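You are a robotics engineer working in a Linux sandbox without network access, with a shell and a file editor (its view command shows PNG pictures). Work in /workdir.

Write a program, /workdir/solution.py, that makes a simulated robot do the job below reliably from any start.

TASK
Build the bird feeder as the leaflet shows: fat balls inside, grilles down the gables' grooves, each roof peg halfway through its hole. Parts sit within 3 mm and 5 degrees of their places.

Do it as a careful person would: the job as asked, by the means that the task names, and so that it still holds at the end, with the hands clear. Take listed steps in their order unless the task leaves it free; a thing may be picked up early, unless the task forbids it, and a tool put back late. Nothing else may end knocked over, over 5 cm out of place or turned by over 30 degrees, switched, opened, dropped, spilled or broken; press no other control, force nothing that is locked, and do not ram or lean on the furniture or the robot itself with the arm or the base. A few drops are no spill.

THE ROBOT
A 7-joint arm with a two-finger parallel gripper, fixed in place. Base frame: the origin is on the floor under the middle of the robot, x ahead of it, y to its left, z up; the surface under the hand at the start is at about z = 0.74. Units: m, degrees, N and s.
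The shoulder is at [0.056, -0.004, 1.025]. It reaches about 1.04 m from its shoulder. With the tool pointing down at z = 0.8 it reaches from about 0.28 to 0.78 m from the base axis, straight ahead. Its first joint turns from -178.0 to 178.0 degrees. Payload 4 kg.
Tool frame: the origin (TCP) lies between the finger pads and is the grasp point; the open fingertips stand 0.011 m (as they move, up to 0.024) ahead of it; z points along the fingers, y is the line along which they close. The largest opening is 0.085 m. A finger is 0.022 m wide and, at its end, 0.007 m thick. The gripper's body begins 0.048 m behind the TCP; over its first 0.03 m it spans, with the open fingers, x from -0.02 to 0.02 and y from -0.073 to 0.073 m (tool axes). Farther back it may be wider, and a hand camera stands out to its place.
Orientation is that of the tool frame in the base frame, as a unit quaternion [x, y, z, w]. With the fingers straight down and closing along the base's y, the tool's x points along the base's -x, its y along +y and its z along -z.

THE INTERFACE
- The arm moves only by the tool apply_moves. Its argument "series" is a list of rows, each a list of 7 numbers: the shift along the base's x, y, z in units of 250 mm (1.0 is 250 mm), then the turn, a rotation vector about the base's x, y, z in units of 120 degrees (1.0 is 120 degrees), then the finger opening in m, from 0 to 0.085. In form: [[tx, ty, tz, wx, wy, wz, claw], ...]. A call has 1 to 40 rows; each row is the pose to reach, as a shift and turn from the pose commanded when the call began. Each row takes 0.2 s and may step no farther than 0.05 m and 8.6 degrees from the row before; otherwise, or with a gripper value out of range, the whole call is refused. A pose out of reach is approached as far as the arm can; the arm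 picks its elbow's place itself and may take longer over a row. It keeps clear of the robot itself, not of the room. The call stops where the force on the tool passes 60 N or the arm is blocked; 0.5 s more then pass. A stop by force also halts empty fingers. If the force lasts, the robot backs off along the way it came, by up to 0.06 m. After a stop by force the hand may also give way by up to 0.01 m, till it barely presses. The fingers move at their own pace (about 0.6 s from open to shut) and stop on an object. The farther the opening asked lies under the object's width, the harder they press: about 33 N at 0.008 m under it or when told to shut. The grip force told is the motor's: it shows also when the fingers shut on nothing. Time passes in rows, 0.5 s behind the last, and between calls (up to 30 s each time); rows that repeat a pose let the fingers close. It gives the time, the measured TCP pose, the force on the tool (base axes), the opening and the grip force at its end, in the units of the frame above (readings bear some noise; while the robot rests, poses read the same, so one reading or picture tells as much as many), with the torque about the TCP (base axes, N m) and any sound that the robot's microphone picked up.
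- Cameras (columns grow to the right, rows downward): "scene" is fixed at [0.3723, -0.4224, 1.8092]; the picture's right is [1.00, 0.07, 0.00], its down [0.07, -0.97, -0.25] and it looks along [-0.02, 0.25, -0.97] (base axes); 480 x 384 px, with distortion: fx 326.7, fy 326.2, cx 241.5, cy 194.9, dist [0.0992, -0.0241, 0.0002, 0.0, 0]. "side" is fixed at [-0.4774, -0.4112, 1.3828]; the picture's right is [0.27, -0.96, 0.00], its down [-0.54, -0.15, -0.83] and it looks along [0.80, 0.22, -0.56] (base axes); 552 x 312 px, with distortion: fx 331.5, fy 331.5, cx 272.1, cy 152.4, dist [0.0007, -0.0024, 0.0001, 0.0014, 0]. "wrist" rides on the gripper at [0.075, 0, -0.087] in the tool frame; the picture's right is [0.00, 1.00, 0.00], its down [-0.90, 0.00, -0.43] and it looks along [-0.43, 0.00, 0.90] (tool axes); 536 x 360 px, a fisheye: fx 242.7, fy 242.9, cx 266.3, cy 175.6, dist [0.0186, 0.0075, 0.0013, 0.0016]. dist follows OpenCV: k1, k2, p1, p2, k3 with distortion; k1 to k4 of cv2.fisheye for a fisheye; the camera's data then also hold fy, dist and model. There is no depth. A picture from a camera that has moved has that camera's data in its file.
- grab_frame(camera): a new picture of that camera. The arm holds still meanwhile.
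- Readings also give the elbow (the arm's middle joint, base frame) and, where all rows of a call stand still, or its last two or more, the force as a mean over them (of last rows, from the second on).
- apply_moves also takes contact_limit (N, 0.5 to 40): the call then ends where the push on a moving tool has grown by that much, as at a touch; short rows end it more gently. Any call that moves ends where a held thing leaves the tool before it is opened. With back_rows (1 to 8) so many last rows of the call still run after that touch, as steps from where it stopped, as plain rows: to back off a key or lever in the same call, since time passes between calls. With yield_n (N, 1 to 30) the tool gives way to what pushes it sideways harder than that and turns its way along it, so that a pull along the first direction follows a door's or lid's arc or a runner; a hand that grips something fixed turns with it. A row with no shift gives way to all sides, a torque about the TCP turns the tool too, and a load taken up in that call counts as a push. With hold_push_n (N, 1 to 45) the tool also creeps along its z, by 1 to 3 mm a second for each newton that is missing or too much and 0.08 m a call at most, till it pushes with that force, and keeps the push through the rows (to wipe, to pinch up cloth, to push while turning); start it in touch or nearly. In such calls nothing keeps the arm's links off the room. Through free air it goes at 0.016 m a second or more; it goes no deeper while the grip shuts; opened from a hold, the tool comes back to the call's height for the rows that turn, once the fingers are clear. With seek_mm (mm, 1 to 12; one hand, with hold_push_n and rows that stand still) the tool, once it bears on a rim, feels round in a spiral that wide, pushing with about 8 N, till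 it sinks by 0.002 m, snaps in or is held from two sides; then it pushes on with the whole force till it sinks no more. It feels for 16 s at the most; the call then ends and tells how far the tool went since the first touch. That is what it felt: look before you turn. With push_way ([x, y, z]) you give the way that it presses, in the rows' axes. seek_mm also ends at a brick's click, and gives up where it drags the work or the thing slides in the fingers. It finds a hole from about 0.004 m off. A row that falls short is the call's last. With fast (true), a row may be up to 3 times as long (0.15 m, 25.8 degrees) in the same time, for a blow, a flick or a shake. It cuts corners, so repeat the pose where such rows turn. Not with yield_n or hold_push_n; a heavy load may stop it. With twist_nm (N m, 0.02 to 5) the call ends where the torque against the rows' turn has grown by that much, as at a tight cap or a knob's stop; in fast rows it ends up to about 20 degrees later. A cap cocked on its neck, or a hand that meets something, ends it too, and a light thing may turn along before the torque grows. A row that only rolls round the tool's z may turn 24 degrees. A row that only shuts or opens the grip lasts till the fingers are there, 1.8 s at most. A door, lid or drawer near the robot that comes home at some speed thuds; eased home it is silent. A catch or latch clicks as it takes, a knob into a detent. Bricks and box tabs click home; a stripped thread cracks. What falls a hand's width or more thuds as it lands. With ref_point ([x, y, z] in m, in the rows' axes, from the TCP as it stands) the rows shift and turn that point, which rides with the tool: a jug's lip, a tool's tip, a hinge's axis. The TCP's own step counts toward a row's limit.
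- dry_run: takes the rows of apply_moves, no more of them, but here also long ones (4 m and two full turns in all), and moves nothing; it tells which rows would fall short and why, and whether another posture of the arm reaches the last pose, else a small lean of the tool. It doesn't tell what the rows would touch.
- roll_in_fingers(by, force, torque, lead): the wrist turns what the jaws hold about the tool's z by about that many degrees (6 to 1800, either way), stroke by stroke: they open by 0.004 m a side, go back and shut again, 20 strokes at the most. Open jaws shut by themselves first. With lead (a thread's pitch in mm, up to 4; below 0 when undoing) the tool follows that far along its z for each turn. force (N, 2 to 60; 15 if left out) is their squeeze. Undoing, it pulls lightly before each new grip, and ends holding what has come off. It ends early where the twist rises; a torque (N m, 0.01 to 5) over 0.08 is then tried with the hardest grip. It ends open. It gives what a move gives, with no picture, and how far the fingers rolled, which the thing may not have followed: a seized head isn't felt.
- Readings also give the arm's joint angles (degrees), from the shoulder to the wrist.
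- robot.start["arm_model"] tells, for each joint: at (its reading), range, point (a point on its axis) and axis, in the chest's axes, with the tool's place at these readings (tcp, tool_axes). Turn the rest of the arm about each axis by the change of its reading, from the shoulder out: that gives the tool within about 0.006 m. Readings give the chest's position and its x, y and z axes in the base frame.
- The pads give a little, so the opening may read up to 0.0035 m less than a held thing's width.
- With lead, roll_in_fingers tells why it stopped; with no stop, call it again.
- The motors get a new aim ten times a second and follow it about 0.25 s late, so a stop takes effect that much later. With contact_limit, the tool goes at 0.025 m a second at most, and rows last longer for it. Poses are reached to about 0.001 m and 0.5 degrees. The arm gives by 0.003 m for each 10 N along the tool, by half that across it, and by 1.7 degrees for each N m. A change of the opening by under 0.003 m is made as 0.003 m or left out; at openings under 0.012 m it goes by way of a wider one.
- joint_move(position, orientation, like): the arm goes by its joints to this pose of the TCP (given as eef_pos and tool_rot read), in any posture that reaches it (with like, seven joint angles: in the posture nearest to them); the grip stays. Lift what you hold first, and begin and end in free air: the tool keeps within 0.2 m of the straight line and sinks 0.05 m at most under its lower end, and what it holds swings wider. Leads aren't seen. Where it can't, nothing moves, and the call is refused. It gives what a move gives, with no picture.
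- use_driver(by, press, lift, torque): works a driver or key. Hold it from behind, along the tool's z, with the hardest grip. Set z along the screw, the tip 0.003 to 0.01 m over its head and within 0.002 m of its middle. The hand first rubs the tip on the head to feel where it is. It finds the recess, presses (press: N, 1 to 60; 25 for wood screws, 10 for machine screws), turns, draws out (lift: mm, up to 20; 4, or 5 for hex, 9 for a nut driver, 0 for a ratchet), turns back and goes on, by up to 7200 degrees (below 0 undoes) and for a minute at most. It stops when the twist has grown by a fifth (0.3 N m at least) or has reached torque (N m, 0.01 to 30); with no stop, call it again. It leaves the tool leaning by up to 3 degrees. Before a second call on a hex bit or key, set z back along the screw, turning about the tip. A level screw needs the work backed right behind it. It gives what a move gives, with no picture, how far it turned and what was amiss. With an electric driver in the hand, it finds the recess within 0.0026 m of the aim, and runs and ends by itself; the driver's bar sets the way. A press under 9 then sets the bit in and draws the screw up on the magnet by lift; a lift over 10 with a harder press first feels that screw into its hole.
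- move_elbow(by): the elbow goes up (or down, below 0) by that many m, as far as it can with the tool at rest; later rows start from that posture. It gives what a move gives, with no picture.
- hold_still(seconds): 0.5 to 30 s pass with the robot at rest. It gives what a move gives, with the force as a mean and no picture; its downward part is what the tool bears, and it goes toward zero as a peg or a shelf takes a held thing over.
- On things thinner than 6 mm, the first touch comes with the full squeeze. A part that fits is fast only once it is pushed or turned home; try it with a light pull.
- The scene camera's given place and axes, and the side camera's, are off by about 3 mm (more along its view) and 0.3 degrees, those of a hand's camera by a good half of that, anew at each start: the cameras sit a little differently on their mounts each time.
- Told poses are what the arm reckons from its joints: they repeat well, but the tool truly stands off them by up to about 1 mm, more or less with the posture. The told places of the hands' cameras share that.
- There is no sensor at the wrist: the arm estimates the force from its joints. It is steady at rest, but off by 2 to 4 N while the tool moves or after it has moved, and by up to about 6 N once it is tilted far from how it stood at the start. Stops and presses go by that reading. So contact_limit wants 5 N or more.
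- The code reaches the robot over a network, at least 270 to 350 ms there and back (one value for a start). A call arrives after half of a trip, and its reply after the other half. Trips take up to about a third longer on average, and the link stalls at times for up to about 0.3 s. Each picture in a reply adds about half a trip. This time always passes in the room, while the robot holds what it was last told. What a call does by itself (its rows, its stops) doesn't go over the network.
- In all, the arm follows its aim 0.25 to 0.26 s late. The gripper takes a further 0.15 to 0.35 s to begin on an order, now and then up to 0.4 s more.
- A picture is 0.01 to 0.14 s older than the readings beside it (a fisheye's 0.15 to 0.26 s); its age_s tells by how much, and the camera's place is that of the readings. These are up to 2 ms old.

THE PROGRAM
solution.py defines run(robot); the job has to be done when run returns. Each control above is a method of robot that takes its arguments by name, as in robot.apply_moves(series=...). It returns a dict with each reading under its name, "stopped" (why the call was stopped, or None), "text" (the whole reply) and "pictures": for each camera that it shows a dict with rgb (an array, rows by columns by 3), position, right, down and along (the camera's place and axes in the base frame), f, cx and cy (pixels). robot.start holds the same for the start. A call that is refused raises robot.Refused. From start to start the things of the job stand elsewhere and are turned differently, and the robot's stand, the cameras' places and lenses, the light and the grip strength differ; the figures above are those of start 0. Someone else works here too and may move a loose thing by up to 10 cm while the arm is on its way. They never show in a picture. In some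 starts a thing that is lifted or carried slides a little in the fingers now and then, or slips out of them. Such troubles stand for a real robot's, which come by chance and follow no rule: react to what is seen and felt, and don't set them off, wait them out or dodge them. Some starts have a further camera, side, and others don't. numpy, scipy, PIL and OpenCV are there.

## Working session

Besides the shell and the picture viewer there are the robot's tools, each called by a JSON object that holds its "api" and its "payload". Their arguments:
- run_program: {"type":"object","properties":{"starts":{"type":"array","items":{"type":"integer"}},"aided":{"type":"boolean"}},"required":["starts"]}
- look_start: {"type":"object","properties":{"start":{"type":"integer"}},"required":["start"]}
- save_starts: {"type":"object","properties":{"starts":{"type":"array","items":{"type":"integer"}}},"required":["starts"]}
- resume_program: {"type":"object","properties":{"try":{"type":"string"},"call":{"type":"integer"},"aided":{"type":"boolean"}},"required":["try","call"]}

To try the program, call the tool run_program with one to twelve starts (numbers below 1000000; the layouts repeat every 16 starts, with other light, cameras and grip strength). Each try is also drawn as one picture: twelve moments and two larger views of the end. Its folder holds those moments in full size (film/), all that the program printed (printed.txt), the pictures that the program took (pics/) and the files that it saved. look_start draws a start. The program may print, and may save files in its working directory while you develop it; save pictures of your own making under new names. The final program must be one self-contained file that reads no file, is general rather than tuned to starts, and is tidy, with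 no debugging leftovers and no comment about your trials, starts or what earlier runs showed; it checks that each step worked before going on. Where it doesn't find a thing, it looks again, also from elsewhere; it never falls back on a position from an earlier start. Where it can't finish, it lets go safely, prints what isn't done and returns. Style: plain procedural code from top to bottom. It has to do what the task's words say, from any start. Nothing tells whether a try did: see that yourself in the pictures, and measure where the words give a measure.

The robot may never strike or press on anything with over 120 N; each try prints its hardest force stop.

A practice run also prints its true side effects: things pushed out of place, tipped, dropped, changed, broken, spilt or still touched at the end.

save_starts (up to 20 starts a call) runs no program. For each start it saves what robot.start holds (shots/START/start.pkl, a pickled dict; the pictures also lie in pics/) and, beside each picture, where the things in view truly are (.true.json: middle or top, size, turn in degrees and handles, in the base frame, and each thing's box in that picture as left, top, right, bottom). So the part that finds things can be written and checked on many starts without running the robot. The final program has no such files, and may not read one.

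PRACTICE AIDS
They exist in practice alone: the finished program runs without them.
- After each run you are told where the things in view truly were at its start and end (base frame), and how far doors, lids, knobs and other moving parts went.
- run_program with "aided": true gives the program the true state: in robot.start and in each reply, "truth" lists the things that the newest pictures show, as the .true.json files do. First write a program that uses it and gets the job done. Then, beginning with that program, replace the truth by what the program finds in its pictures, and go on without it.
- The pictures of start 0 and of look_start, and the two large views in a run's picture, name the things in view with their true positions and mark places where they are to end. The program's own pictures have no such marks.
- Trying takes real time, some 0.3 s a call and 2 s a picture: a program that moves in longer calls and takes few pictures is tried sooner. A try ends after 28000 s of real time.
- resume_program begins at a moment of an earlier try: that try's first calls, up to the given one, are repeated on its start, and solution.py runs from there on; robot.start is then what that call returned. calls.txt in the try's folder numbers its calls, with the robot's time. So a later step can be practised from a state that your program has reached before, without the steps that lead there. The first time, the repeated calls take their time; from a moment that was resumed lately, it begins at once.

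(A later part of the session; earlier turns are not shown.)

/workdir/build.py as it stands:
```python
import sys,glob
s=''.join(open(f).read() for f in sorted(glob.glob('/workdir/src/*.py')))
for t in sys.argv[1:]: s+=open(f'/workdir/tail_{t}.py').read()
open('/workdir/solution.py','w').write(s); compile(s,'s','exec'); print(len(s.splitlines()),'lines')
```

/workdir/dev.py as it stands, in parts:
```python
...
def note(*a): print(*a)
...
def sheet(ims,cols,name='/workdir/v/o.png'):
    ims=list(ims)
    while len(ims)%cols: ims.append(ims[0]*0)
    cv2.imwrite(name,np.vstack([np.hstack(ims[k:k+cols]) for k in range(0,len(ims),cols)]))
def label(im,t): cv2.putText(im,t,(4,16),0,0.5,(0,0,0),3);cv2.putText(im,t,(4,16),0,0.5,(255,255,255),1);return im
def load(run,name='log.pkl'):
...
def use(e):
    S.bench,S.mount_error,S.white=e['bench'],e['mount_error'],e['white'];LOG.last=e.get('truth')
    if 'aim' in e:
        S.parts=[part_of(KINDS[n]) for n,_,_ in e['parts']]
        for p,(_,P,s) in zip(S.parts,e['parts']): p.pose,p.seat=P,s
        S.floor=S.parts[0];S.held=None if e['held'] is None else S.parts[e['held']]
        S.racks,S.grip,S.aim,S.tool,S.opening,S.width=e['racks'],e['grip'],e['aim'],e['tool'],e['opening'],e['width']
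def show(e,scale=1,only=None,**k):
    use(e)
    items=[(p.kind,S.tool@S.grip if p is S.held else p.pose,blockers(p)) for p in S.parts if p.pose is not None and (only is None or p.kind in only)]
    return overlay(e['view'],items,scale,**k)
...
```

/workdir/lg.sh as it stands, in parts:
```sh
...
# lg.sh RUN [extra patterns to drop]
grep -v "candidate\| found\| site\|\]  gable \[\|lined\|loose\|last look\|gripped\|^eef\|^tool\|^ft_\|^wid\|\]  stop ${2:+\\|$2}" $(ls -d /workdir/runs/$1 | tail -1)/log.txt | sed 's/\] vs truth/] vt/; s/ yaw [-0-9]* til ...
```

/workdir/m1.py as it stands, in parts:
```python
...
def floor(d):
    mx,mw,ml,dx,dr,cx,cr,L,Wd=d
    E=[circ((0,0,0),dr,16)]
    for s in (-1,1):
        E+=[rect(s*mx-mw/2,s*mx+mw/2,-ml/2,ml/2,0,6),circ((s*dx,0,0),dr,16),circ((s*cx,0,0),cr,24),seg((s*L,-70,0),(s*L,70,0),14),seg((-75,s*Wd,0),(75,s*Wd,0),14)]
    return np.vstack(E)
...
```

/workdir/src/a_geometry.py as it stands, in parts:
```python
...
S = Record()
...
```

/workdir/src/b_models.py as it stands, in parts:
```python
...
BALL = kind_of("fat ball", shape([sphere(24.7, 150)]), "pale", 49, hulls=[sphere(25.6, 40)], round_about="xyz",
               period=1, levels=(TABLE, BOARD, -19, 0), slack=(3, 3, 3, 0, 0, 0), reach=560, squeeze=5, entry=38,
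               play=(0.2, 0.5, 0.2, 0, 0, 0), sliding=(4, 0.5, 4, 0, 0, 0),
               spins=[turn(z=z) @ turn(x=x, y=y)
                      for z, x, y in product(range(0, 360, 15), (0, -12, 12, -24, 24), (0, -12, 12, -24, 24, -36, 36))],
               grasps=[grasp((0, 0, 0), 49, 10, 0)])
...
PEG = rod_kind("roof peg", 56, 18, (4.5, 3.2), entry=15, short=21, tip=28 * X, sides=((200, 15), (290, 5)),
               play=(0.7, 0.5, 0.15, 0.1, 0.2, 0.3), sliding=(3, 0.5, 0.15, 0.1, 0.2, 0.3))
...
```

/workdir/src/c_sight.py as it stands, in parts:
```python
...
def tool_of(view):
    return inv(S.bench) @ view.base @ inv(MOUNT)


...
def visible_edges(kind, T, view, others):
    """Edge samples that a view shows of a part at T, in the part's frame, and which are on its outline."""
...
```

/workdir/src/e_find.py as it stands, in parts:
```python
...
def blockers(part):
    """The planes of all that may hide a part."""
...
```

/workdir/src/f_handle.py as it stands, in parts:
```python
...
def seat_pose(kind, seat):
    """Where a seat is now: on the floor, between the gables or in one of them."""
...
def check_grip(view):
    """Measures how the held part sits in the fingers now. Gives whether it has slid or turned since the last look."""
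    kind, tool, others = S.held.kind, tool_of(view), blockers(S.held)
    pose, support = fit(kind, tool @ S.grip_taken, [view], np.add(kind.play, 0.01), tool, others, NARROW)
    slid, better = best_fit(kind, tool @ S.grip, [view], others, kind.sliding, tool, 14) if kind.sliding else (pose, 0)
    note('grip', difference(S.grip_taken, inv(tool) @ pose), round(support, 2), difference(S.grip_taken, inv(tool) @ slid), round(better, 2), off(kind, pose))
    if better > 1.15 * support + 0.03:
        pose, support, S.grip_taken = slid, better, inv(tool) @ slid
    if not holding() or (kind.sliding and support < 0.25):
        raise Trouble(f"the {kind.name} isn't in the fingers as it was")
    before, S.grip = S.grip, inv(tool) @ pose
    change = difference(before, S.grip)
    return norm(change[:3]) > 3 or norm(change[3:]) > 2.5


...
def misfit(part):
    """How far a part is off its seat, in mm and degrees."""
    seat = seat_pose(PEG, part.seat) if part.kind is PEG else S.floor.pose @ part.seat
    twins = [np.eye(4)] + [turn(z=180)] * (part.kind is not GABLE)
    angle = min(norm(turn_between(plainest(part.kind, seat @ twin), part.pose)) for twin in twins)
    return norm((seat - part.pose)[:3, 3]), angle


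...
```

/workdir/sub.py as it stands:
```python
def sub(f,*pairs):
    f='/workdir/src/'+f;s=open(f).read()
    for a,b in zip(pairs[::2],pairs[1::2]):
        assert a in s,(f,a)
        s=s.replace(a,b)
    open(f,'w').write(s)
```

```bash
cd /workdir && grep  "\] grip \[" runs/022*/log.txt | awk -F'] ' '{split($3,a," "); if (a[1]<0.36) print}' | sed 's/runs.022_start//; s/.log.txt//; s/ yaw [-0-9]* tilt/ t/' | cut -c1-170; for s in 324 326 335; do echo == $s; grep "=====\| put \|lined" runs/022_start$s/log.txt | awk '/===== gable/{f=1} /===== fat/{f=0} f' | grep -v lined | cut -c1-120; done; awk '/===== gable/{f=1} /===== fat/{f=0} f' runs/022_start324/log.txt | grep "grip \[\|site" | cut -c1-150 | head -14
```

```text
320:[145/42] grip [0.13 -0.12 0.26 0. 0. -0.] 0.35 [-1.76 0.24 2.14 0. -0. 0.] 0.39 vs truth [0.8 0.1 1.1] t 16
320:[148/43] grip [0.1 0.05 0.25 -0. 0. -0.] 0.27 [-1.5 0.03 2.08 -0. 0. -0.] 0.32 vs truth [0.9 0.9 0.6] t 16
324:[169/42] grip [0.2 0.23 0.05 -0. 0. -0.] 0.24 [-0.82 0.26 4.82 -0. 0. -0.] 0.5 vs truth [1. 0.4 2.8] t 17
326:[172/43] grip [0.14 0.32 0.28 -0. 0. -0.] 0.32 [-1.14 0.3 1.79 -0. 0. -0.] 0.38 vs truth [-0.6 0.2 -0.3] t 17
326:[202/50] grip [-0.25 -0.55 -0.08 0. -0. -0.] 0.24 [-4.53 0.04 3.77 0. 0. 0.] 0.56 vs truth [1.6 1.4 4.1] t 160
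327:[191/50] grip [-0.28 0.53 -0.25 -0. -0. 0.] 0.2 [-5.83 0.06 3.24 0. 0. 0.] 0.63 vs truth [3.6 1.1 4.7] t 17
327:[200/52] grip [-0.01 0.09 0. -0. -0. -0.] 0.32 [-11.94 0.03 9.36 0. -0. -0.] 0.43 vs truth [-1. -0.5 0.2] t 17
329:[181/51] grip [0.17 0.17 0.24 -0. 0. 0.] 0.33 [-2.67 -0.15 8.59 -0. -0. -0.] 0.39 vs truth [-1.3 -0.8 0.2] t 17
331:[164/48] grip [-0.1 0.05 -0.1 0. -0. -0.] 0.35 [-4.71 -0.11 3.82 0. 0. -0.] 0.37 vs truth [0.5 -1.1 -1.7] t 27
331:[171/49] grip [-0.02 0.07 -0.02 0. -0. -0.] 0.34 [0.04 0.03 -0.09 -0. -0. -0.] 0.35 vs truth [0.7 -1.4 -1.] t 27
331:[303/86] grip [0.41 -0.15 0.22 -0. 0.12 0.] 0.28 [0.65 -0.01 4.71 -0.27 -4.39 -0.18] 0.67 vs truth [-1.2 -0.1 3.9] t 4
334:[70/25] grip [0.12 0.07 0.25 -0.07 0.11 -0.08] 0.33 [0.11 0.18 0.36 -0.13 0.14 -0.08] 0.33 vs truth [0.9 -0.4 0.3] t 0
334:[72/26] grip [0.12 0.08 0.28 -0.04 0.11 -0.05] 0.33 [0.12 0.22 0.53 -0.12 0.18 -0.1] 0.33 vs truth [1.2 -0.4 0.6] t 0
334:[79/27] grip [0.09 0.04 0.32 -0.04 0.11 -0.05] 0.35 [0.12 0.2 0.62 -0.12 0.2 -0.14] 0.35 vs truth [0.6 -0.4 0.] t 0
== 324
[27/13] ===== gable [-88. 0. 0.] call 27 real 514 cpu 87 clock 58.5
[46/18] put 0 17.31 [0.09 1.16 17.32] [0.06 0.11 0.25] [0.1, 1.8, 0.7] True False
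[53/18] put 1 17.42 [-0.22 -0.65 17.43] [0.11 0.22 0.24] [0.8, 1.4, 2.4] True False
[60/18] put 2 17.52 [-0.56 0.4 17.55] [0.16 0.44 0.02] [-1.4, 1.9, 1.3] True False
[63/18] put 3 17.11 [0.39 0.19 17.11] [-0.04 -0.11 0.11] [0.3, 1.9, 2.0] True False
[68/18] put 4 17.41 [0.52 0.01 17.41] [-0.04 -0.11 0.11] [-1.3, 0.9, 0.1] True False
[74/19] put 5 17.54 [-0.25 0.41 17.54] [-0.09 -0.02 -0.13] [0.1, 1.0, -0.1] True False
[84/20] put 6 0.64 [-0.84 -0.25 0.64] [-0.09 -0.02 -0.13] [0.0, 1.7, 1.0] False False
[92/22] ===== gable [88. 0. 0.] call 92 real 610 cpu 92 clock 191.3
[110/27] put 0 16.8 [0.51 -0.04 16.81] [-0.13 0.17 -0.06] [-0.3, 0.6, 0.5] True False
[114/27] put 1 16.6 [0.34 -0.41 16.61] [-0.13 0.17 -0.06] [0.9, 0.5, 0.5] True False
[120/28] put 2 0.5 [0.64 0.24 0.51] [-0.11 0.16 0.05] [-0.7, 1.2, 2.0] False False
== 326
[27/13] ===== gable [-88. 0. 0.] call 27 real 504 cpu 86 clock 57.8
[48/18] put 0 17.05 [0.48 -0.34 17.05] [0.02 0.03 -0.02] [-0.4, 0.3, 1.0] True False
[55/18] put 1 16.95 [0.17 0.55 16.95] [0.02 0.03 -0.02] [-0.9, 1.1, 0.0] True False
[62/18] put 2 16.95 [-0.34 0.22 16.95] [0.02 0.03 -0.02] [-2.1, -0.7, 0.8] True False
[69/18] put 3 16.85 [-0.32 0.17 16.85] [0.02 0.03 -0.02] [-1.5, 0.8, 1.4] True False
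[72/18] put 4 16.85 [-0.39 0.2 16.85] [0.02 0.03 -0.02] [-0.3, 0.0, 1.0] True False
[84/20] put 5 -0.01 [-0.17 0.16 -0.01] [-0.05 0.09 0.05] [-1.1, -0.5, 0.4] False False
[92/22] ===== gable [88. 0. 0.] call 92 real 601 cpu 90 clock 184.8
[109/27] put 0 17.92 [-0.22 -0.59 17.92] [-0. -0.15 0.08] [-1.5, -1.0, 0.9] True False
[119/28] put 1 0.92 [-0.75 -0.3 0.92] [-0. -0.15 0.08] [-1.1, 0.3, 1.2] False False
== 335
[27/13] ===== gable [-88. 0. 0.] call 27 real 447 cpu 70 clock 55.9
[52/19] put 0 -0.2 [0.43 0.18 -0.2] [0.02 0.09 0.17] [-0.3, -0.9, 0.6] False False
[60/21] ===== gable [88. 0. 0.] call 60 real 514 cpu 74 clock 148.7
[83/27] put 0 0.03 [0.08 0.13 0.03] [0.02 0.06 -0.26] [-0.2, -0.2, -0.2] False False
[41/17] grip [-0.35 0.18 -0.28 0.06 0.32 -0.02] 0.75 [-0.22 0.04 -0.16 0.06 0.48 -0.53] 0.76 vs truth [-0.4 -0.5 -0.1] yaw -180 tilt 1
[43/18] grip [-0.64 0.28 -0.21 -0.04 0.18 0.01] 0.75 [-0.57 0.26 -0.06 0.01 0.3 0.01] 0.75 vs truth [-1. 0.1 0.2] yaw -180 tilt 0
[43/18] site [-0.16 -0.05 0.13 0. 0. 0.01] 0.79 166
[71/19] grip [0.84 0.64 -0.68 -0.15 0.93 -0.01] 0.76 [0.95 0.64 -0.49 -0.24 1.12 -0.32] 0.76 vs truth [-0.1 -0.3 -0.4] yaw -180 tilt 1
[71/19] site [-0.1 0.26 0.02 0. -0. -0.04] 0.81 164
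[82/20] grip [1.42 0.77 -0.93 -0.22 1.25 -0.01] 0.73 [1.66 0.82 -0.65 -0.37 1.56 -0.39] 0.73 vs truth [-0.3 -0.5 -0.4] yaw 180 tilt 1
[92/22] site [-0.54 -0.22 -0.07 -0. -0. -0.08] 0.83 528
[105/26] grip [-0.03 -0.22 0.09 0.21 0.2 -0.05] 0.7 [0.01 -0.27 0.15 0.28 0.3 0.01] 0.71 vs truth [-0.2 0.3 -0.4] yaw 180 tilt 0
[107/27] grip [-0.19 -0.35 0.04 0.29 0.01 -0.11] 0.68 [-0.19 -0.49 0.03 0.43 -0.01 -0.07] 0.69 vs truth [-0.7 -0.1 -0.4] yaw 180 tilt 0
[107/27] site [-0.06 0.37 -0.02 0. 0. -0.1] 0.69 255
[118/28] grip [-0.1 -0.29 -0.2 0.28 0.04 -0.04] 0.66 [-0.11 -0.31 -0.2 0.51 0.1 0.35] 0.66 vs truth [-1.2 -0.6 -0.6] yaw 180 tilt 0
[128/30] site [-0.28 0.15 -0.11 0. 0. 0.03] 0.76 475
```

```bash
cd /workdir && awk -F'[][/]' '$2>=186 && $2<=222' runs/022_start327/log.txt | grep -v " site\|\]  gable \[" | sed 's/ yaw [-0-9]* tilt/ t/' | cut -c1-150; cat > t_g.py <<'EOF'
from dev import *
ims=[]
for r,ii in (('022_start327',(49,50,51,52)),('022_start320',(41,42)),('022_start329',(50,)),('022_start331',(47,48))):
    E=load(r)
    for i in ii:
        use(E[i]);ims.append(label(show(E[i],2,only=[BALL],crop=(400,320),at=(S.tool@S.grip)[:3,3]),f'{r[-3:]} {i+1}'))
sheet(ims,3)
EOF
python t_g.py
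```

```text
[187/49] gripped 47.7 10.0 [0.08 0.08 0.81 0. -0. -0.]
[191/50] grip [-0.28 0.53 -0.25 -0. -0. 0.] 0.2 [-5.83 0.06 3.24 0. 0. 0.] 0.63 vs truth [3.6 1.1 4.7] t 17
[193/51] grip [-0.03 0.08 0.01 -0. -0. -0.] 0.39 [-3.48 -0.46 2.7 -0. -0. -0.] 0.43 vs truth [-0.7 0. -0.2] t 17
[198/51]  lined [-0.33 -0.92 38.97] [0.07 -0.2 -0.23]
[200/52] grip [-0.01 0.09 0. -0. -0. -0.] 0.32 [-11.94 0.03 9.36 0. -0. -0.] 0.43 vs truth [-1. -0.5 0.2] t 17
[200/52] put 0 31.98 [-0.44 -0.59 31.98] [-0.01 -0.06 -0.25] [0.3, 0.8, 1.6] False True
[203/53] grip [0.11 0.04 0.13 0. 0. -0.] 0.42 [1.16 0.24 -0.43 -0. 0. -0.] 0.43 vs truth [-9.5 -4.6 -10.9] t 17
[204/53]  lined [-0.08 -0.13 39.2] [-0.01 -0.06 -0.26]
[206/54] grip [0.04 -0.04 0.06 0. 0. -0.] 0.45 [-0.89 -0.17 0.93 0. 0. 0.] 0.48 vs truth [-10.3 -4.9 -10.9] t 17
[208/54] put 1 -3.99 [-1.68 0.55 -4.04] [0.2 -0.1 -0.13] [2.6, 3.2, 3.2] False False
[215/56]  loose [53.78 1. 20.27 -0. -0. -0.] 0.7 plain 0.7
[215/56] located fat ball [53.77 0.99 20.36 0.04 -0.02 -0.16] 0.7 0.69 vs truth [-0.1 -0.1 -0.6] t 33
[215/56] FITTED fat ball 0.6 0.0 TRUE [53.8 1. 21.] t 33 floor [2.2 2. 0.]
[215/56] ===== perch [0. 66. 17.] call 215 real 815 cpu 109 clock 439.3
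[219/58]  loose [-84.27 -138.34 -10.35 -0.26 -0.02 179.79] 0.72 plain 0.72
[219/58] located perch [-84.14 -138.27 -9.92 -0.  0. 179.78] 0.72 0.72 vs truth [-0.9 -0.6 -0.9] t 0
[219/58] plan 3.6 [359.78 0.  0.] 26
[222/59] last look [0.28 0.31 0.01 0. 0. -0.09] 0.76 vs truth [-0.6 -0.3 -0.9] t 0
```

View /workdir/v/o.png

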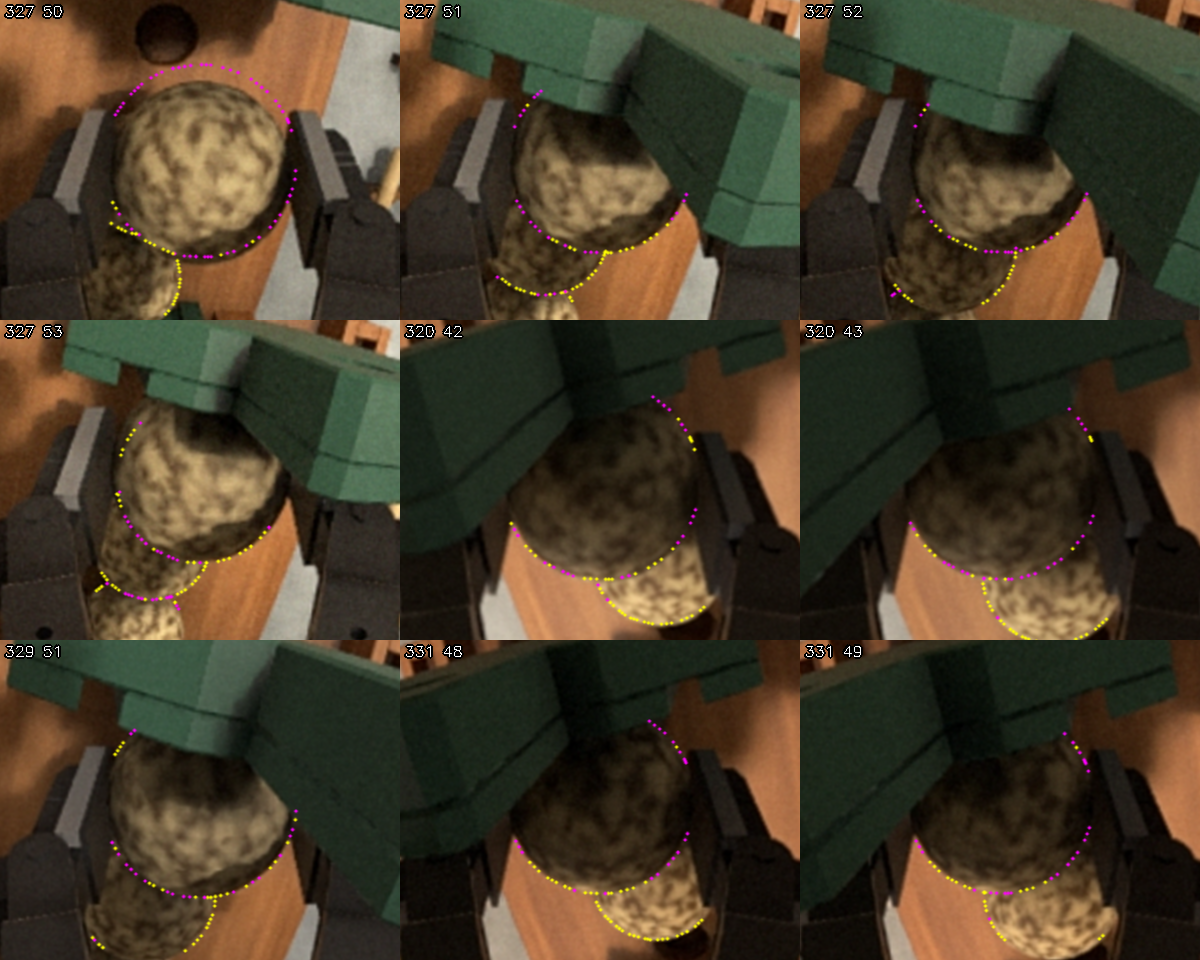

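```bash
cd /workdir && python - <<'EOF'
from sub import sub
sub('f_handle.py','''    kind, tool, others = S.held.kind, tool_of(view), blockers(S.held)
''','''    kind, tool, others = S.held.kind, tool_of(view), blockers(S.held)
    shown, whole = (len(visible_edges(kind, tool @ S.grip, view, screens)[0]) for screens in (others, []))
    if shown < 0.75 * whole:
        note('   unseen', kind.name, shown, whole)
        return False
''',
'''    seat = seat_pose(PEG, part.seat) if part.kind is PEG else S.floor.pose @ part.seat
''','''    seat = seat_pose(PEG, part.seat) if part.kind is PEG else S.floor.pose @ part.seat
    free = {"roof peg": (1, 0.5, 0.3), "grille": (0.6, 1, 1)}.get(part.kind.name, 1)
''','''    return norm((seat - part.pose)[:3, 3]), angle''','''    return norm((seat - part.pose)[:3, 3] * free), angle''',
'''    """How far a part is off its seat, in mm and degrees."""''','''    """How far a part is off its seat, in mm and degrees. Ways in which its hole or grooves hold it count for less."""''')
EOF
cat > t_g.py <<'EOF'
from dev import *
import collections
R=collections.defaultdict(list)
for r in ('022_start327','022_start320','022_start329','022_start331','022_start335'):
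    for e in load(r):
        if e['held'] is None: continue
        use(e);k=S.held.kind;v=e['view'];o=blockers(S.held)
        a,b=(len(visible_edges(k,tool_of(v)@S.grip,v,s)[0]) for s in (o,[]))
        R[k.name].append(a/b)
for k,v in R.items(): print(k,np.sort(v).round(2))
EOF
python t_g.py; python build.py log
```

```text
gable [0.91 0.91 0.91 0.91 0.91 0.94 0.94 0.94 0.94 0.94 1.   1.   1.   1.   1.   1.   1.   1.   1.   1.   1.   1.   1.   1.   1.   1.   1.   1.   1.   1.   1.  ]
fat ball [0.49 0.52 0.54 0.55 0.55 0.58 0.58 0.59 0.59 0.59 0.6  0.6  0.61 0.62 0.62 0.62 0.63 0.64 0.65 0.65 0.67 0.67 1.   1.   1.   1.   1.   1.   1.   1.   1.   1.   1.   1.   1.   1.   1.   1.   1.   1.   1.   1.   1.
 1.   1.   1.   1.  ]
perch [0.85 0.86 0.88 0.89 0.89 0.89 0.89 0.93 1.   1.   1.   1.   1.   1.   1.   1.   1.   1.   1.   1.   1.   1.   1.   1.   1.   1.   1.   1.  ]
sunflower seed cup [0.77 0.77 0.78 0.79 0.79 0.79 0.79 0.79 0.8  0.8  1.   1.   1.   1.   1.   1.   1.   1.   1.   1.   1.  ]
peanut cup [0.77 0.77 0.77 0.79 0.79 1.   1.   1.   1.   1.   1.   1.   1.   1.   1.  ]
grille [0.91 0.91 0.91 0.91 0.91 0.91 0.91 0.95 0.96 1.   1.   1.   1.   1.   1.   1.   1.   1.   1.   1.   1.   1.   1.   1.   1.   1.   1.   1.   1.   1.   1.   1.   1.   1.   1.   1.   1.   1.   1.  ]
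roof [1. 1. 1. 1. 1. 1. 1. 1. 1. 1. 1. 1. 1. 1.]
roof peg [0.26 0.26 0.26 0.3  0.34 0.35 0.35 0.37 0.41 0.42 0.42 0.42 0.71 0.72 0.72 0.72 0.72 0.74 0.74 0.74 1.   1.   1.   1.   1.   1.   1.   1.   1.   1.   1.   1.   1.   1.   1.   1.   1.  ]
1525 lines
```

```bash
cd /workdir && sed -i 's/if shown < 0.75 \* whole:/if shown < 0.7 * whole:/' src/f_handle.py && python build.py log
```

```text
1525 lines
```

{"api": "run_program", "payload": {"starts": [401,405,408,410,402,403,404,407,409,411,412,414], "aided": true}}

```text
start 401: the program ran to its end; ended at 1004 s after 505 calls; force stops 0; side effects: none; picture: runs/023_start401/film.png
truly, at the start (base frame, m): green gable middle [0.651, -0.12, 0.832], turned -135.0 degrees; wire grille middle [0.565, -0.072, 0.792], turned -135.0 degrees; short roof peg middle [0.242, -0.246, 0.767], turned -135.0 degrees; long perch middle [0.357, -0.131, 0.767], turned -135.0 degrees; sunflower seed cup middle [0.52, 0.087, 0.767], turned 69.0 degrees; green gable middle [0.601, -0.17, 0.832], turned 45.0 degrees; wire grille middle [0.526, -0.033, 0.792], turned -135.0 degrees; short roof peg middle [0.21, -0.214, 0.767], turned -135.0 degrees; long perch middle [0.325, -0.099, 0.767], turned -135.0 degrees; peanut cup middle [0.455, 0.049, 0.767], turned 136.0 degrees; fat ball middle [0.152, -0.279, 0.781], turned -135.0 degrees; fat ball middle [0.095, -0.336, 0.781], turned -135.0 degrees; fat ball middle [0.0, -0.41, 0.776], turned -168.0 degrees; red feeder roof middle [0.194, -0.477, 0.78], turned -45.0 degrees; joinery board middle [0.357, -0.251, 0.759], turned -135.0 degrees; feeder floor middle [0.396, -0.29, 0.776], turned -135.0 degrees
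truly, at the end (base frame, m): green gable middle [0.334, -0.352, 0.839], turned -135.0 degrees; wire grille middle [0.419, -0.311, 0.816], turned -135.0 degrees; short roof peg middle [0.459, -0.228, 0.9], turned -135.0 degrees; long perch middle [0.443, -0.337, 0.793], turned -135.0 degrees; sunflower seed cup middle [0.49, -0.197, 0.781], turned 141.0 degrees; green gable middle [0.459, -0.228, 0.838], turned 45.0 degrees; wire grille middle [0.375, -0.267, 0.816], turned -135.0 degrees; short roof peg middle [0.333, -0.353, 0.9], turned 45.0 degrees; long perch middle [0.349, -0.244, 0.793], turned -135.0 degrees; peanut cup middle [0.303, -0.383, 0.781], turned 124.0 degrees; fat ball middle [0.396, -0.29, 0.797], turned -75.0 degrees; fat ball middle [0.433, -0.253, 0.797], turned -15.0 degrees; fat ball middle [0.359, -0.327, 0.797], turned 44.0 degrees; red feeder roof middle [0.397, -0.291, 0.884], turned -135.0 degrees; joinery board middle [0.357, -0.251, 0.759], turned -135.0 degrees; feeder floor middle [0.396, -0.29, 0.776], turned -135.0 degrees
The feeder is built.

start 405: the program ran to its end; ended at 1036 s after 499 calls; force stops 0; side effects: none; picture: runs/023_start405/film.png
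truly, at the start (base frame, m): green gable middle [0.495, 0.375, 0.832], turned -90.0 degrees; wire grille middle [0.4, 0.349, 0.792], turned -90.0 degrees; short roof peg middle [0.295, -0.003, 0.767], turned -90.0 degrees; long perch middle [0.295, 0.16, 0.767], turned -90.0 degrees; sunflower seed cup middle [0.265, 0.455, 0.763], turned 133.0 degrees; green gable middle [0.495, 0.305, 0.832], turned 90.0 degrees; wire grille middle [0.345, 0.349, 0.792], turned -90.0 degrees; short roof peg middle [0.25, -0.003, 0.767], turned -90.0 degrees; long perch middle [0.25, 0.16, 0.767], turned -90.0 degrees; peanut cup middle [0.177, 0.298, 0.76], turned 102.0 degrees; fat ball middle [0.255, -0.09, 0.781], turned -90.0 degrees; fat ball middle [0.218, -0.283, 0.776], turned 29.0 degrees; fat ball middle [0.39, -0.319, 0.764], turned 8.0 degrees; red feeder roof middle [0.425, -0.2, 0.78], turned 0.0 degrees; joinery board middle [0.38, 0.075, 0.759], turned -90.0 degrees; feeder floor middle [0.435, 0.075, 0.776], turned -90.0 degrees
truly, at the end (base frame, m): green gable middle [0.435, -0.013, 0.838], turned -90.0 degrees; wire grille middle [0.466, 0.077, 0.816], turned -90.0 degrees; short roof peg middle [0.435, 0.164, 0.9], turned -90.0 degrees; long perch middle [0.501, 0.074, 0.793], turned -90.0 degrees; sunflower seed cup middle [0.436, 0.207, 0.781], turned 67.0 degrees; green gable middle [0.435, 0.164, 0.838], turned 90.0 degrees; wire grille middle [0.404, 0.076, 0.816], turned -90.0 degrees; short roof peg middle [0.435, -0.014, 0.9], turned -90.0 degrees; long perch middle [0.369, 0.074, 0.793], turned -90.0 degrees; peanut cup middle [0.435, -0.057, 0.781], turned -120.0 degrees; fat ball middle [0.435, 0.075, 0.797], turned -45.0 degrees; fat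 ball middle [0.435, 0.023, 0.797], turned -90.0 degrees; fat ball middle [0.435, 0.127, 0.797], turned 51.0 degrees; red feeder roof middle [0.435, 0.076, 0.884], turned -90.0 degrees; joinery board middle [0.38, 0.075, 0.759], turned -90.0 degrees; feeder floor middle [0.435, 0.075, 0.776], turned -90.0 degrees
The feeder is built.

start 408: the program ran to its end; ended at 1273 s after 704 calls; force stops 2, the hardest at 70 N; side effects: none; picture: runs/023_start408/film.png
truly, at the start (base frame, m): green gable middle [0.827, -0.085, 0.832], turned -135.0 degrees; wire grille middle [0.742, -0.036, 0.792], turned -135.0 degrees; short roof peg middle [0.419, -0.211, 0.767], turned -135.0 degrees; long perch middle [0.534, -0.096, 0.767], turned -135.0 degrees; sunflower seed cup middle [0.865, -0.01, 0.763], turned 136.0 degrees; green gable middle [0.778, -0.135, 0.832], turned 45.0 degrees; wire grille middle [0.703, 0.003, 0.792], turned -135.0 degrees; short roof peg middle [0.387, -0.179, 0.767], turned -135.0 degrees; long perch middle [0.502, -0.064, 0.767], turned -135.0 degrees; peanut cup middle [0.512, 0.024, 0.761], turned 27.0 degrees; fat ball middle [0.329, -0.244, 0.781], turned -135.0 degrees; fat ball middle [0.272, -0.301, 0.781], turned -135.0 degrees; fat ball middle [0.199, -0.397, 0.776], turned 41.0 degrees; red feeder roof middle [0.371, -0.442, 0.78], turned -45.0 degrees; boiled egg middle [0.198, -0.523, 0.772], turned -135.0 degrees; pepper shaker middle [0.134, -0.46, 0.769], turned -135.0 degrees
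truly, at the end (base frame, m): green gable middle [0.502, -0.311, 0.838], turned -133.0 degrees; wire grille middle [0.752, 0.003, 0.792], turned -134.0 degrees; short roof peg middle [0.407, -0.208, 0.767], turned -133.0 degrees; long perch middle [0.611, -0.291, 0.793], turned 47.0 degrees; sunflower seed cup middle [0.653, -0.151, 0.781], turned -96.0 degrees; green gable middle [0.623, -0.182, 0.838], turned 47.0 degrees; wire grille middle [0.685, 0.014, 0.792], turned -133.0 degrees; short roof peg middle [0.374, -0.177, 0.767], turned -133.0 degrees; long perch middle [0.515, -0.201, 0.793], turned 47.0 degrees; peanut cup middle [0.494, 0.036, 0.755], turned -5.0 degrees; fat ball middle [0.563, -0.247, 0.797], turned -59.0 degrees; fat ball middle [0.598, -0.209, 0.797], turned 1.0 degrees; fat ball middle [0.527, -0.285, 0.797], turned -121.0 degrees; red feeder roof middle [0.367, -0.441, 0.78], turned -43.0 degrees; joinery board middle [0.523, -0.21, 0.759], turned -133.0 degrees; feeder floor middle [0.563, -0.247, 0.776], turned -133.0 degrees
Stopped: a sunflower seed cup doesn't sit right. Not done: sunflower seed cup, peanut cup, grille, grille, roof, roof peg, roof peg

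start 410: the program ran to its end; ended at 1093 s after 530 calls; force stops 0; side effects: none; picture: runs/023_start410/film.png
truly, at the start (base frame, m): green gable middle [0.545, 0.375, 0.832], turned -90.0 degrees; wire grille middle [0.45, 0.349, 0.792], turned -90.0 degrees; short roof peg middle [0.345, -0.003, 0.767], turned -90.0 degrees; long perch middle [0.345, 0.16, 0.767], turned -90.0 degrees; sunflower seed cup middle [0.297, 0.429, 0.767], turned 94.0 degrees; green gable middle [0.545, 0.305, 0.832], turned 90.0 degrees; wire grille middle [0.395, 0.349, 0.792], turned -90.0 degrees; short roof peg middle [0.3, -0.003, 0.767], turned -90.0 degrees; long perch middle [0.3, 0.16, 0.767], turned -90.0 degrees; peanut cup middle [0.235, 0.155, 0.755], turned 166.0 degrees; fat ball middle [0.305, -0.09, 0.781], turned -90.0 degrees; fat ball middle [0.305, -0.17, 0.781], turned -90.0 degrees; fat ball middle [0.242, -0.375, 0.764], turned -104.0 degrees; red feeder roof middle [0.475, -0.2, 0.78], turned 0.0 degrees
truly, at the end (base frame, m): green gable middle [0.485, -0.013, 0.838], turned -90.0 degrees; wire grille middle [0.516, 0.077, 0.816], turned -90.0 degrees; short roof peg middle [0.485, 0.165, 0.9], turned -90.0 degrees; long perch middle [0.551, 0.075, 0.793], turned -90.0 degrees; sunflower seed cup middle [0.485, 0.208, 0.781], turned 167.0 degrees; green gable middle [0.485, 0.164, 0.838], turned 90.0 degrees; wire grille middle [0.454, 0.077, 0.816], turned -90.0 degrees; short roof peg middle [0.485, -0.011, 0.9], turned -90.0 degrees; long perch middle [0.419, 0.076, 0.793], turned -90.0 degrees; peanut cup middle [0.485, -0.056, 0.781], turned 94.0 degrees; fat ball middle [0.485, 0.075, 0.797], turned -45.0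 degrees; fat ball middle [0.485, 0.127, 0.797], turned 31.0 degrees; fat ball middle [0.485, 0.023, 0.797], turned 137.0 degrees; red feeder roof middle [0.486, 0.076, 0.884], turned -90.0 degrees; joinery board middle [0.43, 0.075, 0.759], turned -90.0 degrees; feeder floor middle [0.485, 0.075, 0.776], turned -90.0 degrees
The feeder is built.

start 402: the program ran to its end; ended at 1153 s after 560 calls; force stops 0; side effects: none; picture: runs/023_start402/film.png
truly, at the start (base frame, m): green gable middle [0.595, 0.425, 0.832], turned -90.0 degrees; wire grille middle [0.5, 0.399, 0.792], turned -90.0 degrees; short roof peg middle [0.395, 0.047, 0.767], turned -90.0 degrees; long perch middle [0.395, 0.21, 0.767], turned -90.0 degrees; sunflower seed cup middle [0.294, 0.234, 0.761], turned -163.0 degrees; green gable middle [0.595, 0.355, 0.832], turned 90.0 degrees; wire grille middle [0.445, 0.399, 0.792], turned -90.0 degrees; short roof peg middle [0.35, 0.047, 0.767], turned -90.0 degrees; long perch middle [0.35, 0.21, 0.767], turned -90.0 degrees; peanut cup middle [0.366, 0.408, 0.767], turned 151.0 degrees; fat ball middle [0.355, -0.04, 0.781], turned -90.0 degrees; fat ball middle [0.355, -0.12, 0.781], turned -90.0 degrees; fat ball middle [0.36, -0.295, 0.764], turned 37.0 degrees; red feeder roof middle [0.539, -0.174, 0.78], turned 167.0 degrees; feeder floor middle [0.535, 0.125, 0.776], turned -90.0 degrees; joinery board middle [0.48, 0.125, 0.759], turned -90.0 degrees
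truly, at the end (base frame, m): green gable middle [0.536, 0.037, 0.838], turned -90.0 degrees; wire grille middle [0.567, 0.126, 0.816], turned -90.0 degrees; short roof peg middle [0.535, 0.213, 0.9], turned -90.0 degrees; long perch middle [0.601, 0.124, 0.793], turned -90.0 degrees; sunflower seed cup middle [0.535, 0.257, 0.781], turned -90.0 degrees; green gable middle [0.535, 0.214, 0.839], turned 90.0 degrees; wire grille middle [0.505, 0.126, 0.816], turned 90.0 degrees; short roof peg middle [0.536, 0.036, 0.9], turned 90.0 degrees; long perch middle [0.47, 0.124, 0.793], turned -90.0 degrees; peanut cup middle [0.536, -0.006, 0.781], turned 173.0 degrees; fat ball middle [0.535, 0.125, 0.797], turned -45.0 degrees; fat ball middle [0.535, 0.177, 0.797], turned 59.0 degrees; fat ball middle [0.535, 0.073, 0.797], turned -113.0 degrees; red feeder roof middle [0.536, 0.125, 0.884], turned 90.0 degrees; joinery board middle [0.48, 0.125, 0.759], turned -90.0 degrees; feeder floor middle [0.535, 0.125, 0.776], turned -90.0 degrees
The feeder is built.

start 403: the program ran to its end; ended at 1045 s after 507 calls; force stops 0; side effects: none; picture: runs/023_start403/film.png
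truly, at the start (base frame, m): green gable middle [0.757, -0.014, 0.832], turned -135.0 degrees; wire grille middle [0.671, 0.035, 0.792], turned -135.0 degrees; short roof peg middle [0.348, -0.14, 0.767], turned -135.0 degrees; long perch middle [0.463, -0.025, 0.767], turned -135.0 degrees; sunflower seed cup middle [0.613, 0.118, 0.767], turned 169.0 degrees; green gable middle [0.707, -0.064, 0.832], turned 45.0 degrees; wire grille middle [0.632, 0.073, 0.792], turned -135.0 degrees; short roof peg middle [0.316, -0.108, 0.767], turned -135.0 degrees; long perch middle [0.431, 0.007, 0.767], turned -135.0 degrees; peanut cup middle [0.422, 0.072, 0.762], turned -63.0 degrees; fat ball middle [0.258, -0.173, 0.781], turned -135.0 degrees; fat ball middle [0.201, -0.23, 0.781], turned -135.0 degrees; fat ball middle [0.081, -0.355, 0.764], turned -54.0 degrees; red feeder roof middle [0.3, -0.371, 0.78], turned -45.0 degrees
truly, at the end (base frame, m): green gable middle [0.44, -0.246, 0.839], turned -135.0 degrees; wire grille middle [0.525, -0.205, 0.816], turned 45.0 degrees; short roof peg middle [0.565, -0.121, 0.9], turned 45.0 degrees; long perch middle [0.548, -0.231, 0.793], turned -135.0 degrees; sunflower seed cup middle [0.596, -0.09, 0.781], turned 86.0 degrees; green gable middle [0.565, -0.122, 0.838], turned 45.0 degrees; wire grille middle [0.481, -0.161, 0.816], turned -135.0 degrees; short roof peg middle [0.439, -0.246, 0.9], turned -135.0 degrees; long perch middle [0.456, -0.137, 0.793], turned 45.0 degrees; peanut cup middle [0.409, -0.277, 0.781], turned -133.0 degrees; fat ball middle [0.502, -0.184, 0.797], turned -90.0 degrees; fat ball middle [0.539, -0.147, 0.797], turned -15.0 degrees; fat ball middle [0.465, -0.221, 0.797],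 turned -173.0 degrees; red feeder roof middle [0.503, -0.183, 0.884], turned 45.0 degrees; joinery board middle [0.463, -0.145, 0.759], turned -135.0 degrees; feeder floor middle [0.502, -0.184, 0.776], turned -135.0 degrees
The feeder is built.

start 404: the program ran to its end; ended at 767 s after 339 calls; force stops 0; side effects: none; picture: runs/023_start404/film.png
truly, at the start (base frame, m): green gable middle [0.792, -0.12, 0.832], turned -135.0 degrees; wire grille middle [0.706, -0.072, 0.792], turned -135.0 degrees; short roof peg middle [0.383, -0.246, 0.767], turned -135.0 degrees; long perch middle [0.498, -0.131, 0.767], turned -135.0 degrees; sunflower seed cup middle [0.699, 0.095, 0.761], turned 47.0 degrees; green gable middle [0.742, -0.17, 0.832], turned 45.0 degrees; wire grille middle [0.668, -0.033, 0.792], turned -135.0 degrees; short roof peg middle [0.351, -0.214, 0.767], turned -135.0 degrees; long perch middle [0.467, -0.099, 0.767], turned -135.0 degrees; peanut cup middle [0.574, 0.017, 0.767], turned -21.0 degrees; fat ball middle [0.293, -0.279, 0.781], turned -135.0 degrees; fat ball middle [0.216, -0.3, 0.776], turned 124.0 degrees; fat ball middle [0.135, -0.482, 0.764], turned -107.0 degrees; red feeder roof middle [0.306, -0.48, 0.78], turned 42.0 degrees
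truly, at the end (base frame, m): green gable middle [0.475, -0.352, 0.838], turned -135.0 degrees; wire grille middle [0.706, -0.072, 0.792], turned -135.0 degrees; short roof peg middle [0.383, -0.246, 0.767], turned -135.0 degrees; long perch middle [0.585, -0.336, 0.793], turned -135.0 degrees; sunflower seed cup middle [0.632, -0.196, 0.781], turned -145.0 degrees; green gable middle [0.6, -0.228, 0.838], turned 45.0 degrees; wire grille middle [0.668, -0.033, 0.792], turned -135.0 degrees; short roof peg middle [0.351, -0.214, 0.767], turned -135.0 degrees; long perch middle [0.491, -0.243, 0.793], turned -135.0 degrees; peanut cup middle [0.577, -0.011, 0.772], turned -3.0 degrees; fat ball middle [0.537, -0.29, 0.797], turned 165.0 degrees; fat ball middle [0.574, -0.253, 0.797], turned -101.0 degrees; fat ball middle [0.501, -0.327, 0.797], turned 147.0 degrees; red feeder roof middle [0.306, -0.48, 0.78], turned 42.0 degrees; joinery board middle [0.499, -0.251, 0.759], turned -135.0 degrees; feeder floor middle [0.538, -0.29, 0.776], turned -135.0 degrees
Stopped: there is no way to grip the peanut cup. Not done: peanut cup, grille, grille, roof, roof peg, roof peg

start 407: the program ran to its end; ended at 1012 s after 464 calls; force stops 0; side effects: none; picture: runs/023_start407/film.png
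truly, at the start (base frame, m): green gable middle [0.65, -0.191, 0.832], turned -135.0 degrees; wire grille middle [0.565, -0.142, 0.792], turned -135.0 degrees; short roof peg middle [0.242, -0.317, 0.767], turned -135.0 degrees; long perch middle [0.357, -0.202, 0.767], turned -135.0 degrees; sunflower seed cup middle [0.453, 0.002, 0.767], turned -42.0 degrees; green gable middle [0.601, -0.241, 0.832], turned 45.0 degrees; wire grille middle [0.526, -0.103, 0.792], turned -135.0 degrees; short roof peg middle [0.21, -0.285, 0.767], turned -135.0 degrees; long perch middle [0.325, -0.17, 0.767], turned -135.0 degrees; peanut cup middle [0.267, -0.15, 0.761], turned 173.0 degrees; fat ball middle [-0.047, -0.483, 0.764], turned 113.0 degrees; fat ball middle [0.095, -0.407, 0.781], turned -135.0 degrees; fat ball middle [0.039, -0.463, 0.781], turned -135.0 degrees; red feeder roof middle [0.194, -0.548, 0.78], turned -45.0 degrees; boiled egg middle [0.021, -0.629, 0.772], turned -135.0 degrees; pepper shaker middle [-0.043, -0.566, 0.769], turned -135.0 degrees
truly, at the end (base frame, m): green gable middle [0.334, -0.422, 0.838], turned -135.0 degrees; wire grille middle [0.545, -0.125, 0.806], turned -135.0 degrees; short roof peg middle [0.242, -0.317, 0.767], turned -135.0 degrees; long perch middle [0.443, -0.407, 0.793], turned -135.0 degrees; sunflower seed cup middle [0.49, -0.268, 0.781], turned 70.0 degrees; green gable middle [0.458, -0.298, 0.838], turned 45.0 degrees; wire grille middle [0.526, -0.103, 0.792], turned -135.0 degrees; short roof peg middle [0.21, -0.285, 0.767], turned -135.0 degrees; long perch middle [0.35, -0.313, 0.793], turned -135.0 degrees; peanut cup middle [0.304, -0.454, 0.781], turned 99.0 degrees; fat ball middle [0.359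, -0.397, 0.797], turned 7.0 degrees; fat ball middle [0.396, -0.361, 0.797], turned -75.0 degrees; fat ball middle [0.433, -0.324, 0.797], turned 28.0 degrees; red feeder roof middle [0.194, -0.548, 0.78], turned -45.0 degrees; joinery board middle [0.357, -0.322, 0.759], turned -135.0 degrees; feeder floor middle [0.396, -0.361, 0.776], turned -135.0 degrees
Stopped: the hand met something on its way to the grille. Not done: grille, grille, roof, roof peg, roof peg

start 409: the program ran to its end; ended at 1100 s after 520 calls; force stops 0; side effects: none; picture: runs/023_start409/film.png
truly, at the start (base frame, m): green gable middle [0.595, 0.375, 0.832], turned -90.0 degrees; wire grille middle [0.5, 0.349, 0.792], turned -90.0 degrees; short roof peg middle [0.395, -0.003, 0.767], turned -90.0 degrees; long perch middle [0.395, 0.16, 0.767], turned -90.0 degrees; sunflower seed cup middle [0.3, 0.441, 0.763], turned -91.0 degrees; green gable middle [0.595, 0.305, 0.832], turned 90.0 degrees; wire grille middle [0.445, 0.349, 0.792], turned -90.0 degrees; short roof peg middle [0.35, -0.003, 0.767], turned -90.0 degrees; long perch middle [0.35, 0.16, 0.767], turned -90.0 degrees; peanut cup middle [0.296, 0.124, 0.761], turned 171.0 degrees; fat ball middle [0.355, -0.09, 0.781], turned -90.0 degrees; fat ball middle [0.31, -0.159, 0.776], turned 101.0 degrees; fat ball middle [0.302, -0.333, 0.764], turned 123.0 degrees; red feeder roof middle [0.482, -0.237, 0.78], turned -5.0 degrees
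truly, at the end (base frame, m): green gable middle [0.535, -0.013, 0.838], turned -90.0 degrees; wire grille middle [0.567, 0.077, 0.816], turned 90.0 degrees; short roof peg middle [0.536, 0.163, 0.9], turned 90.0 degrees; long perch middle [0.601, 0.075, 0.793], turned -90.0 degrees; sunflower seed cup middle [0.535, 0.207, 0.781], turned 39.0 degrees; green gable middle [0.536, 0.164, 0.838], turned 90.0 degrees; wire grille middle [0.504, 0.077, 0.816], turned -90.0 degrees; short roof peg middle [0.535, -0.014, 0.9], turned -90.0 degrees; long perch middle [0.47, 0.076, 0.793], turned 90.0 degrees; peanut cup middle [0.536, -0.056, 0.781], turned 100.0 degrees; fat ball middle [0.535, 0.075, 0.797], turned -180.0 degrees; fat ball middle [0.535, 0.127, 0.797], turned 177.0 degrees; fat ball middle [0.535, 0.023, 0.797], turned -27.0 degrees; red feeder roof middle [0.536, 0.075, 0.884], turned 90.0 degrees; joinery board middle [0.48, 0.075, 0.759], turned -90.0 degrees; feeder floor middle [0.535, 0.075, 0.776], turned -90.0 degrees
The feeder is built.

start 411: the program ran to its end; ended at 1031 s after 488 calls; force stops 0; side effects: none; picture: runs/023_start411/film.png
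truly, at the start (base frame, m): green gable middle [0.495, 0.425, 0.832], turned -90.0 degrees; wire grille middle [0.4, 0.399, 0.792], turned -90.0 degrees; short roof peg middle [0.295, 0.047, 0.767], turned -90.0 degrees; long perch middle [0.295, 0.21, 0.767], turned -90.0 degrees; sunflower seed cup middle [0.199, 0.437, 0.762], turned -119.0 degrees; green gable middle [0.495, 0.355, 0.832], turned 90.0 degrees; wire grille middle [0.345, 0.399, 0.792], turned -90.0 degrees; short roof peg middle [0.25, 0.047, 0.767], turned -90.0 degrees; long perch middle [0.25, 0.21, 0.767], turned -90.0 degrees; peanut cup middle [0.453, 0.475, 0.767], turned -21.0 degrees; fat ball middle [0.255, -0.04, 0.781], turned -90.0 degrees; fat ball middle [0.255, -0.12, 0.781], turned -90.0 degrees; fat ball middle [0.193, -0.251, 0.764], turned -35.0 degrees; red feeder roof middle [0.425, -0.15, 0.78], turned 0.0 degrees; feeder floor middle [0.435, 0.125, 0.776], turned -90.0 degrees; joinery board middle [0.38, 0.125, 0.759], turned -90.0 degrees
truly, at the end (base frame, m): green gable middle [0.434, 0.038, 0.838], turned -90.0 degrees; wire grille middle [0.466, 0.127, 0.816], turned -90.0 degrees; short roof peg middle [0.435, 0.214, 0.9], turned -90.0 degrees; long perch middle [0.501, 0.124, 0.793], turned -90.0 degrees; green gable middle [0.435, 0.214, 0.838], turned 90.0 degrees; wire grille middle [0.404, 0.127, 0.816], turned 90.0 degrees; short roof peg middle [0.434, 0.037, 0.9], turned -90.0 degrees; long perch middle [0.369, 0.126, 0.793], turned 90.0 degrees; peanut cup middle [0.435, -0.006, 0.781], turned -56.0 degrees; fat ball middle [0.435, 0.125, 0.797], turned -31.0 degrees; fat ball middle [0.435, 0.177, 0.797], turned -59.0 degrees; fat ball middle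 [0.435, 0.073, 0.797], turned -170.0 degrees; red feeder roof middle [0.434, 0.126, 0.884], turned 90.0 degrees; joinery board middle [0.38, 0.125, 0.759], turned -90.0 degrees; feeder floor middle [0.435, 0.125, 0.776], turned -90.0 degrees
The feeder is built.

start 412: the program ran to its end; ended at 1041 s after 434 calls; force stops 0; side effects: none; picture: runs/023_start412/film.png
truly, at the start (base frame, m): green gable middle [0.686, -0.156, 0.832], turned -135.0 degrees; wire grille middle [0.6, -0.107, 0.792], turned -135.0 degrees; short roof peg middle [0.277, -0.281, 0.767], turned -135.0 degrees; long perch middle [0.392, -0.166, 0.767], turned -135.0 degrees; sunflower seed cup middle [0.574, 0.018, 0.767], turned -155.0 degrees; green gable middle [0.636, -0.205, 0.832], turned 45.0 degrees; wire grille middle [0.561, -0.068, 0.792], turned -135.0 degrees; short roof peg middle [0.245, -0.25, 0.767], turned -135.0 degrees; long perch middle [0.361, -0.134, 0.767], turned -135.0 degrees; peanut cup middle [0.483, 0.059, 0.763], turned 38.0 degrees; fat ball middle [0.187, -0.315, 0.781], turned -135.0 degrees; fat ball middle [0.131, -0.371, 0.781], turned -135.0 degrees; fat ball middle [0.074, -0.428, 0.781], turned -135.0 degrees; red feeder roof middle [0.23, -0.513, 0.78], turned -45.0 degrees
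truly, at the end (base frame, m): green gable middle [0.493, -0.263, 0.838], turned 45.0 degrees; wire grille middle [0.6, -0.107, 0.792], turned -135.0 degrees; short roof peg middle [0.277, -0.281, 0.767], turned -135.0 degrees; long perch middle [0.392, -0.166, 0.767], turned -135.0 degrees; sunflower seed cup middle [0.574, 0.018, 0.767], turned -155.0 degrees; green gable middle [0.673, -0.322, 0.789], turned 40.0 degrees; wire grille middle [0.561, -0.068, 0.792], turned -135.0 degrees; short roof peg middle [0.245, -0.25, 0.767], turned -135.0 degrees; long perch middle [0.361, -0.134, 0.767], turned -135.0 degrees; peanut cup middle [0.483, 0.059, 0.763], turned 38.0 degrees; fat ball middle [0.187, -0.315, 0.781], turned -135.0 degrees; fat ball middle [0.131, -0.371, 0.781], turned -135.0 degrees; fat ball middle [0.074, -0.428, 0.781], turned -135.0 degrees; red feeder roof middle [0.23, -0.513, 0.78], turned -45.0 degrees; joinery board middle [0.393, -0.287, 0.759], turned -135.0 degrees; feeder floor middle [0.432, -0.325, 0.776], turned -135.0 degrees
Stopped: a gable wasn't found. Not done: gable, fat ball, fat ball, fat ball, perch, perch, sunflower seed cup, peanut cup, grille, grille, roof, roof peg, roof peg

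start 414: the program ran to its end; ended at 1099 s after 523 calls; force stops 0; side effects: none; picture: runs/023_start414/film.png
truly, at the start (base frame, m): green gable middle [0.757, -0.085, 0.832], turned -135.0 degrees; wire grille middle [0.671, -0.036, 0.792], turned -135.0 degrees; short roof peg middle [0.348, -0.211, 0.767], turned -135.0 degrees; long perch middle [0.463, -0.095, 0.767], turned -135.0 degrees; sunflower seed cup middle [0.56, 0.075, 0.767], turned 52.0 degrees; green gable middle [0.707, -0.134, 0.832], turned 45.0 degrees; wire grille middle [0.632, 0.003, 0.792], turned -135.0 degrees; short roof peg middle [0.316, -0.179, 0.767], turned -135.0 degrees; long perch middle [0.431, -0.064, 0.767], turned -135.0 degrees; peanut cup middle [0.428, 0.007, 0.762], turned -160.0 degrees; fat ball middle [0.258, -0.244, 0.781], turned -135.0 degrees; fat ball middle [0.202, -0.301, 0.781], turned -135.0 degrees; fat ball middle [0.145, -0.357, 0.781], turned -135.0 degrees; red feeder roof middle [0.301, -0.442, 0.78], turned -45.0 degrees
truly, at the end (base frame, m): green gable middle [0.441, -0.317, 0.839], turned -135.0 degrees; wire grille middle [0.526, -0.276, 0.816], turned 45.0 degrees; short roof peg middle [0.564, -0.193, 0.9], turned 45.0 degrees; long perch middle [0.549, -0.301, 0.793], turned 45.0 degrees; sunflower seed cup middle [0.596, -0.162, 0.781], turned -177.0 degrees; green gable middle [0.565, -0.192, 0.838], turned 45.0 degrees; wire grille middle [0.482, -0.232, 0.816], turned -135.0 degrees; short roof peg middle [0.439, -0.318, 0.9], turned -135.0 degrees; long perch middle [0.456, -0.208, 0.793], turned 45.0 degrees; peanut cup middle [0.41, -0.348, 0.781], turned 124.0 degrees; fat ball middle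 [0.502, -0.255, 0.797], turned -75.0 degrees; fat ball middle [0.539, -0.218, 0.797], turned -15.0 degrees; fat ball middle [0.465, -0.291, 0.797], turned 164.0 degrees; red feeder roof middle [0.502, -0.255, 0.884], turned 45.0 degrees; joinery board middle [0.463, -0.216, 0.759], turned -135.0 degrees; feeder floor middle [0.502, -0.255, 0.776], turned -135.0 degrees
The feeder is built.
```

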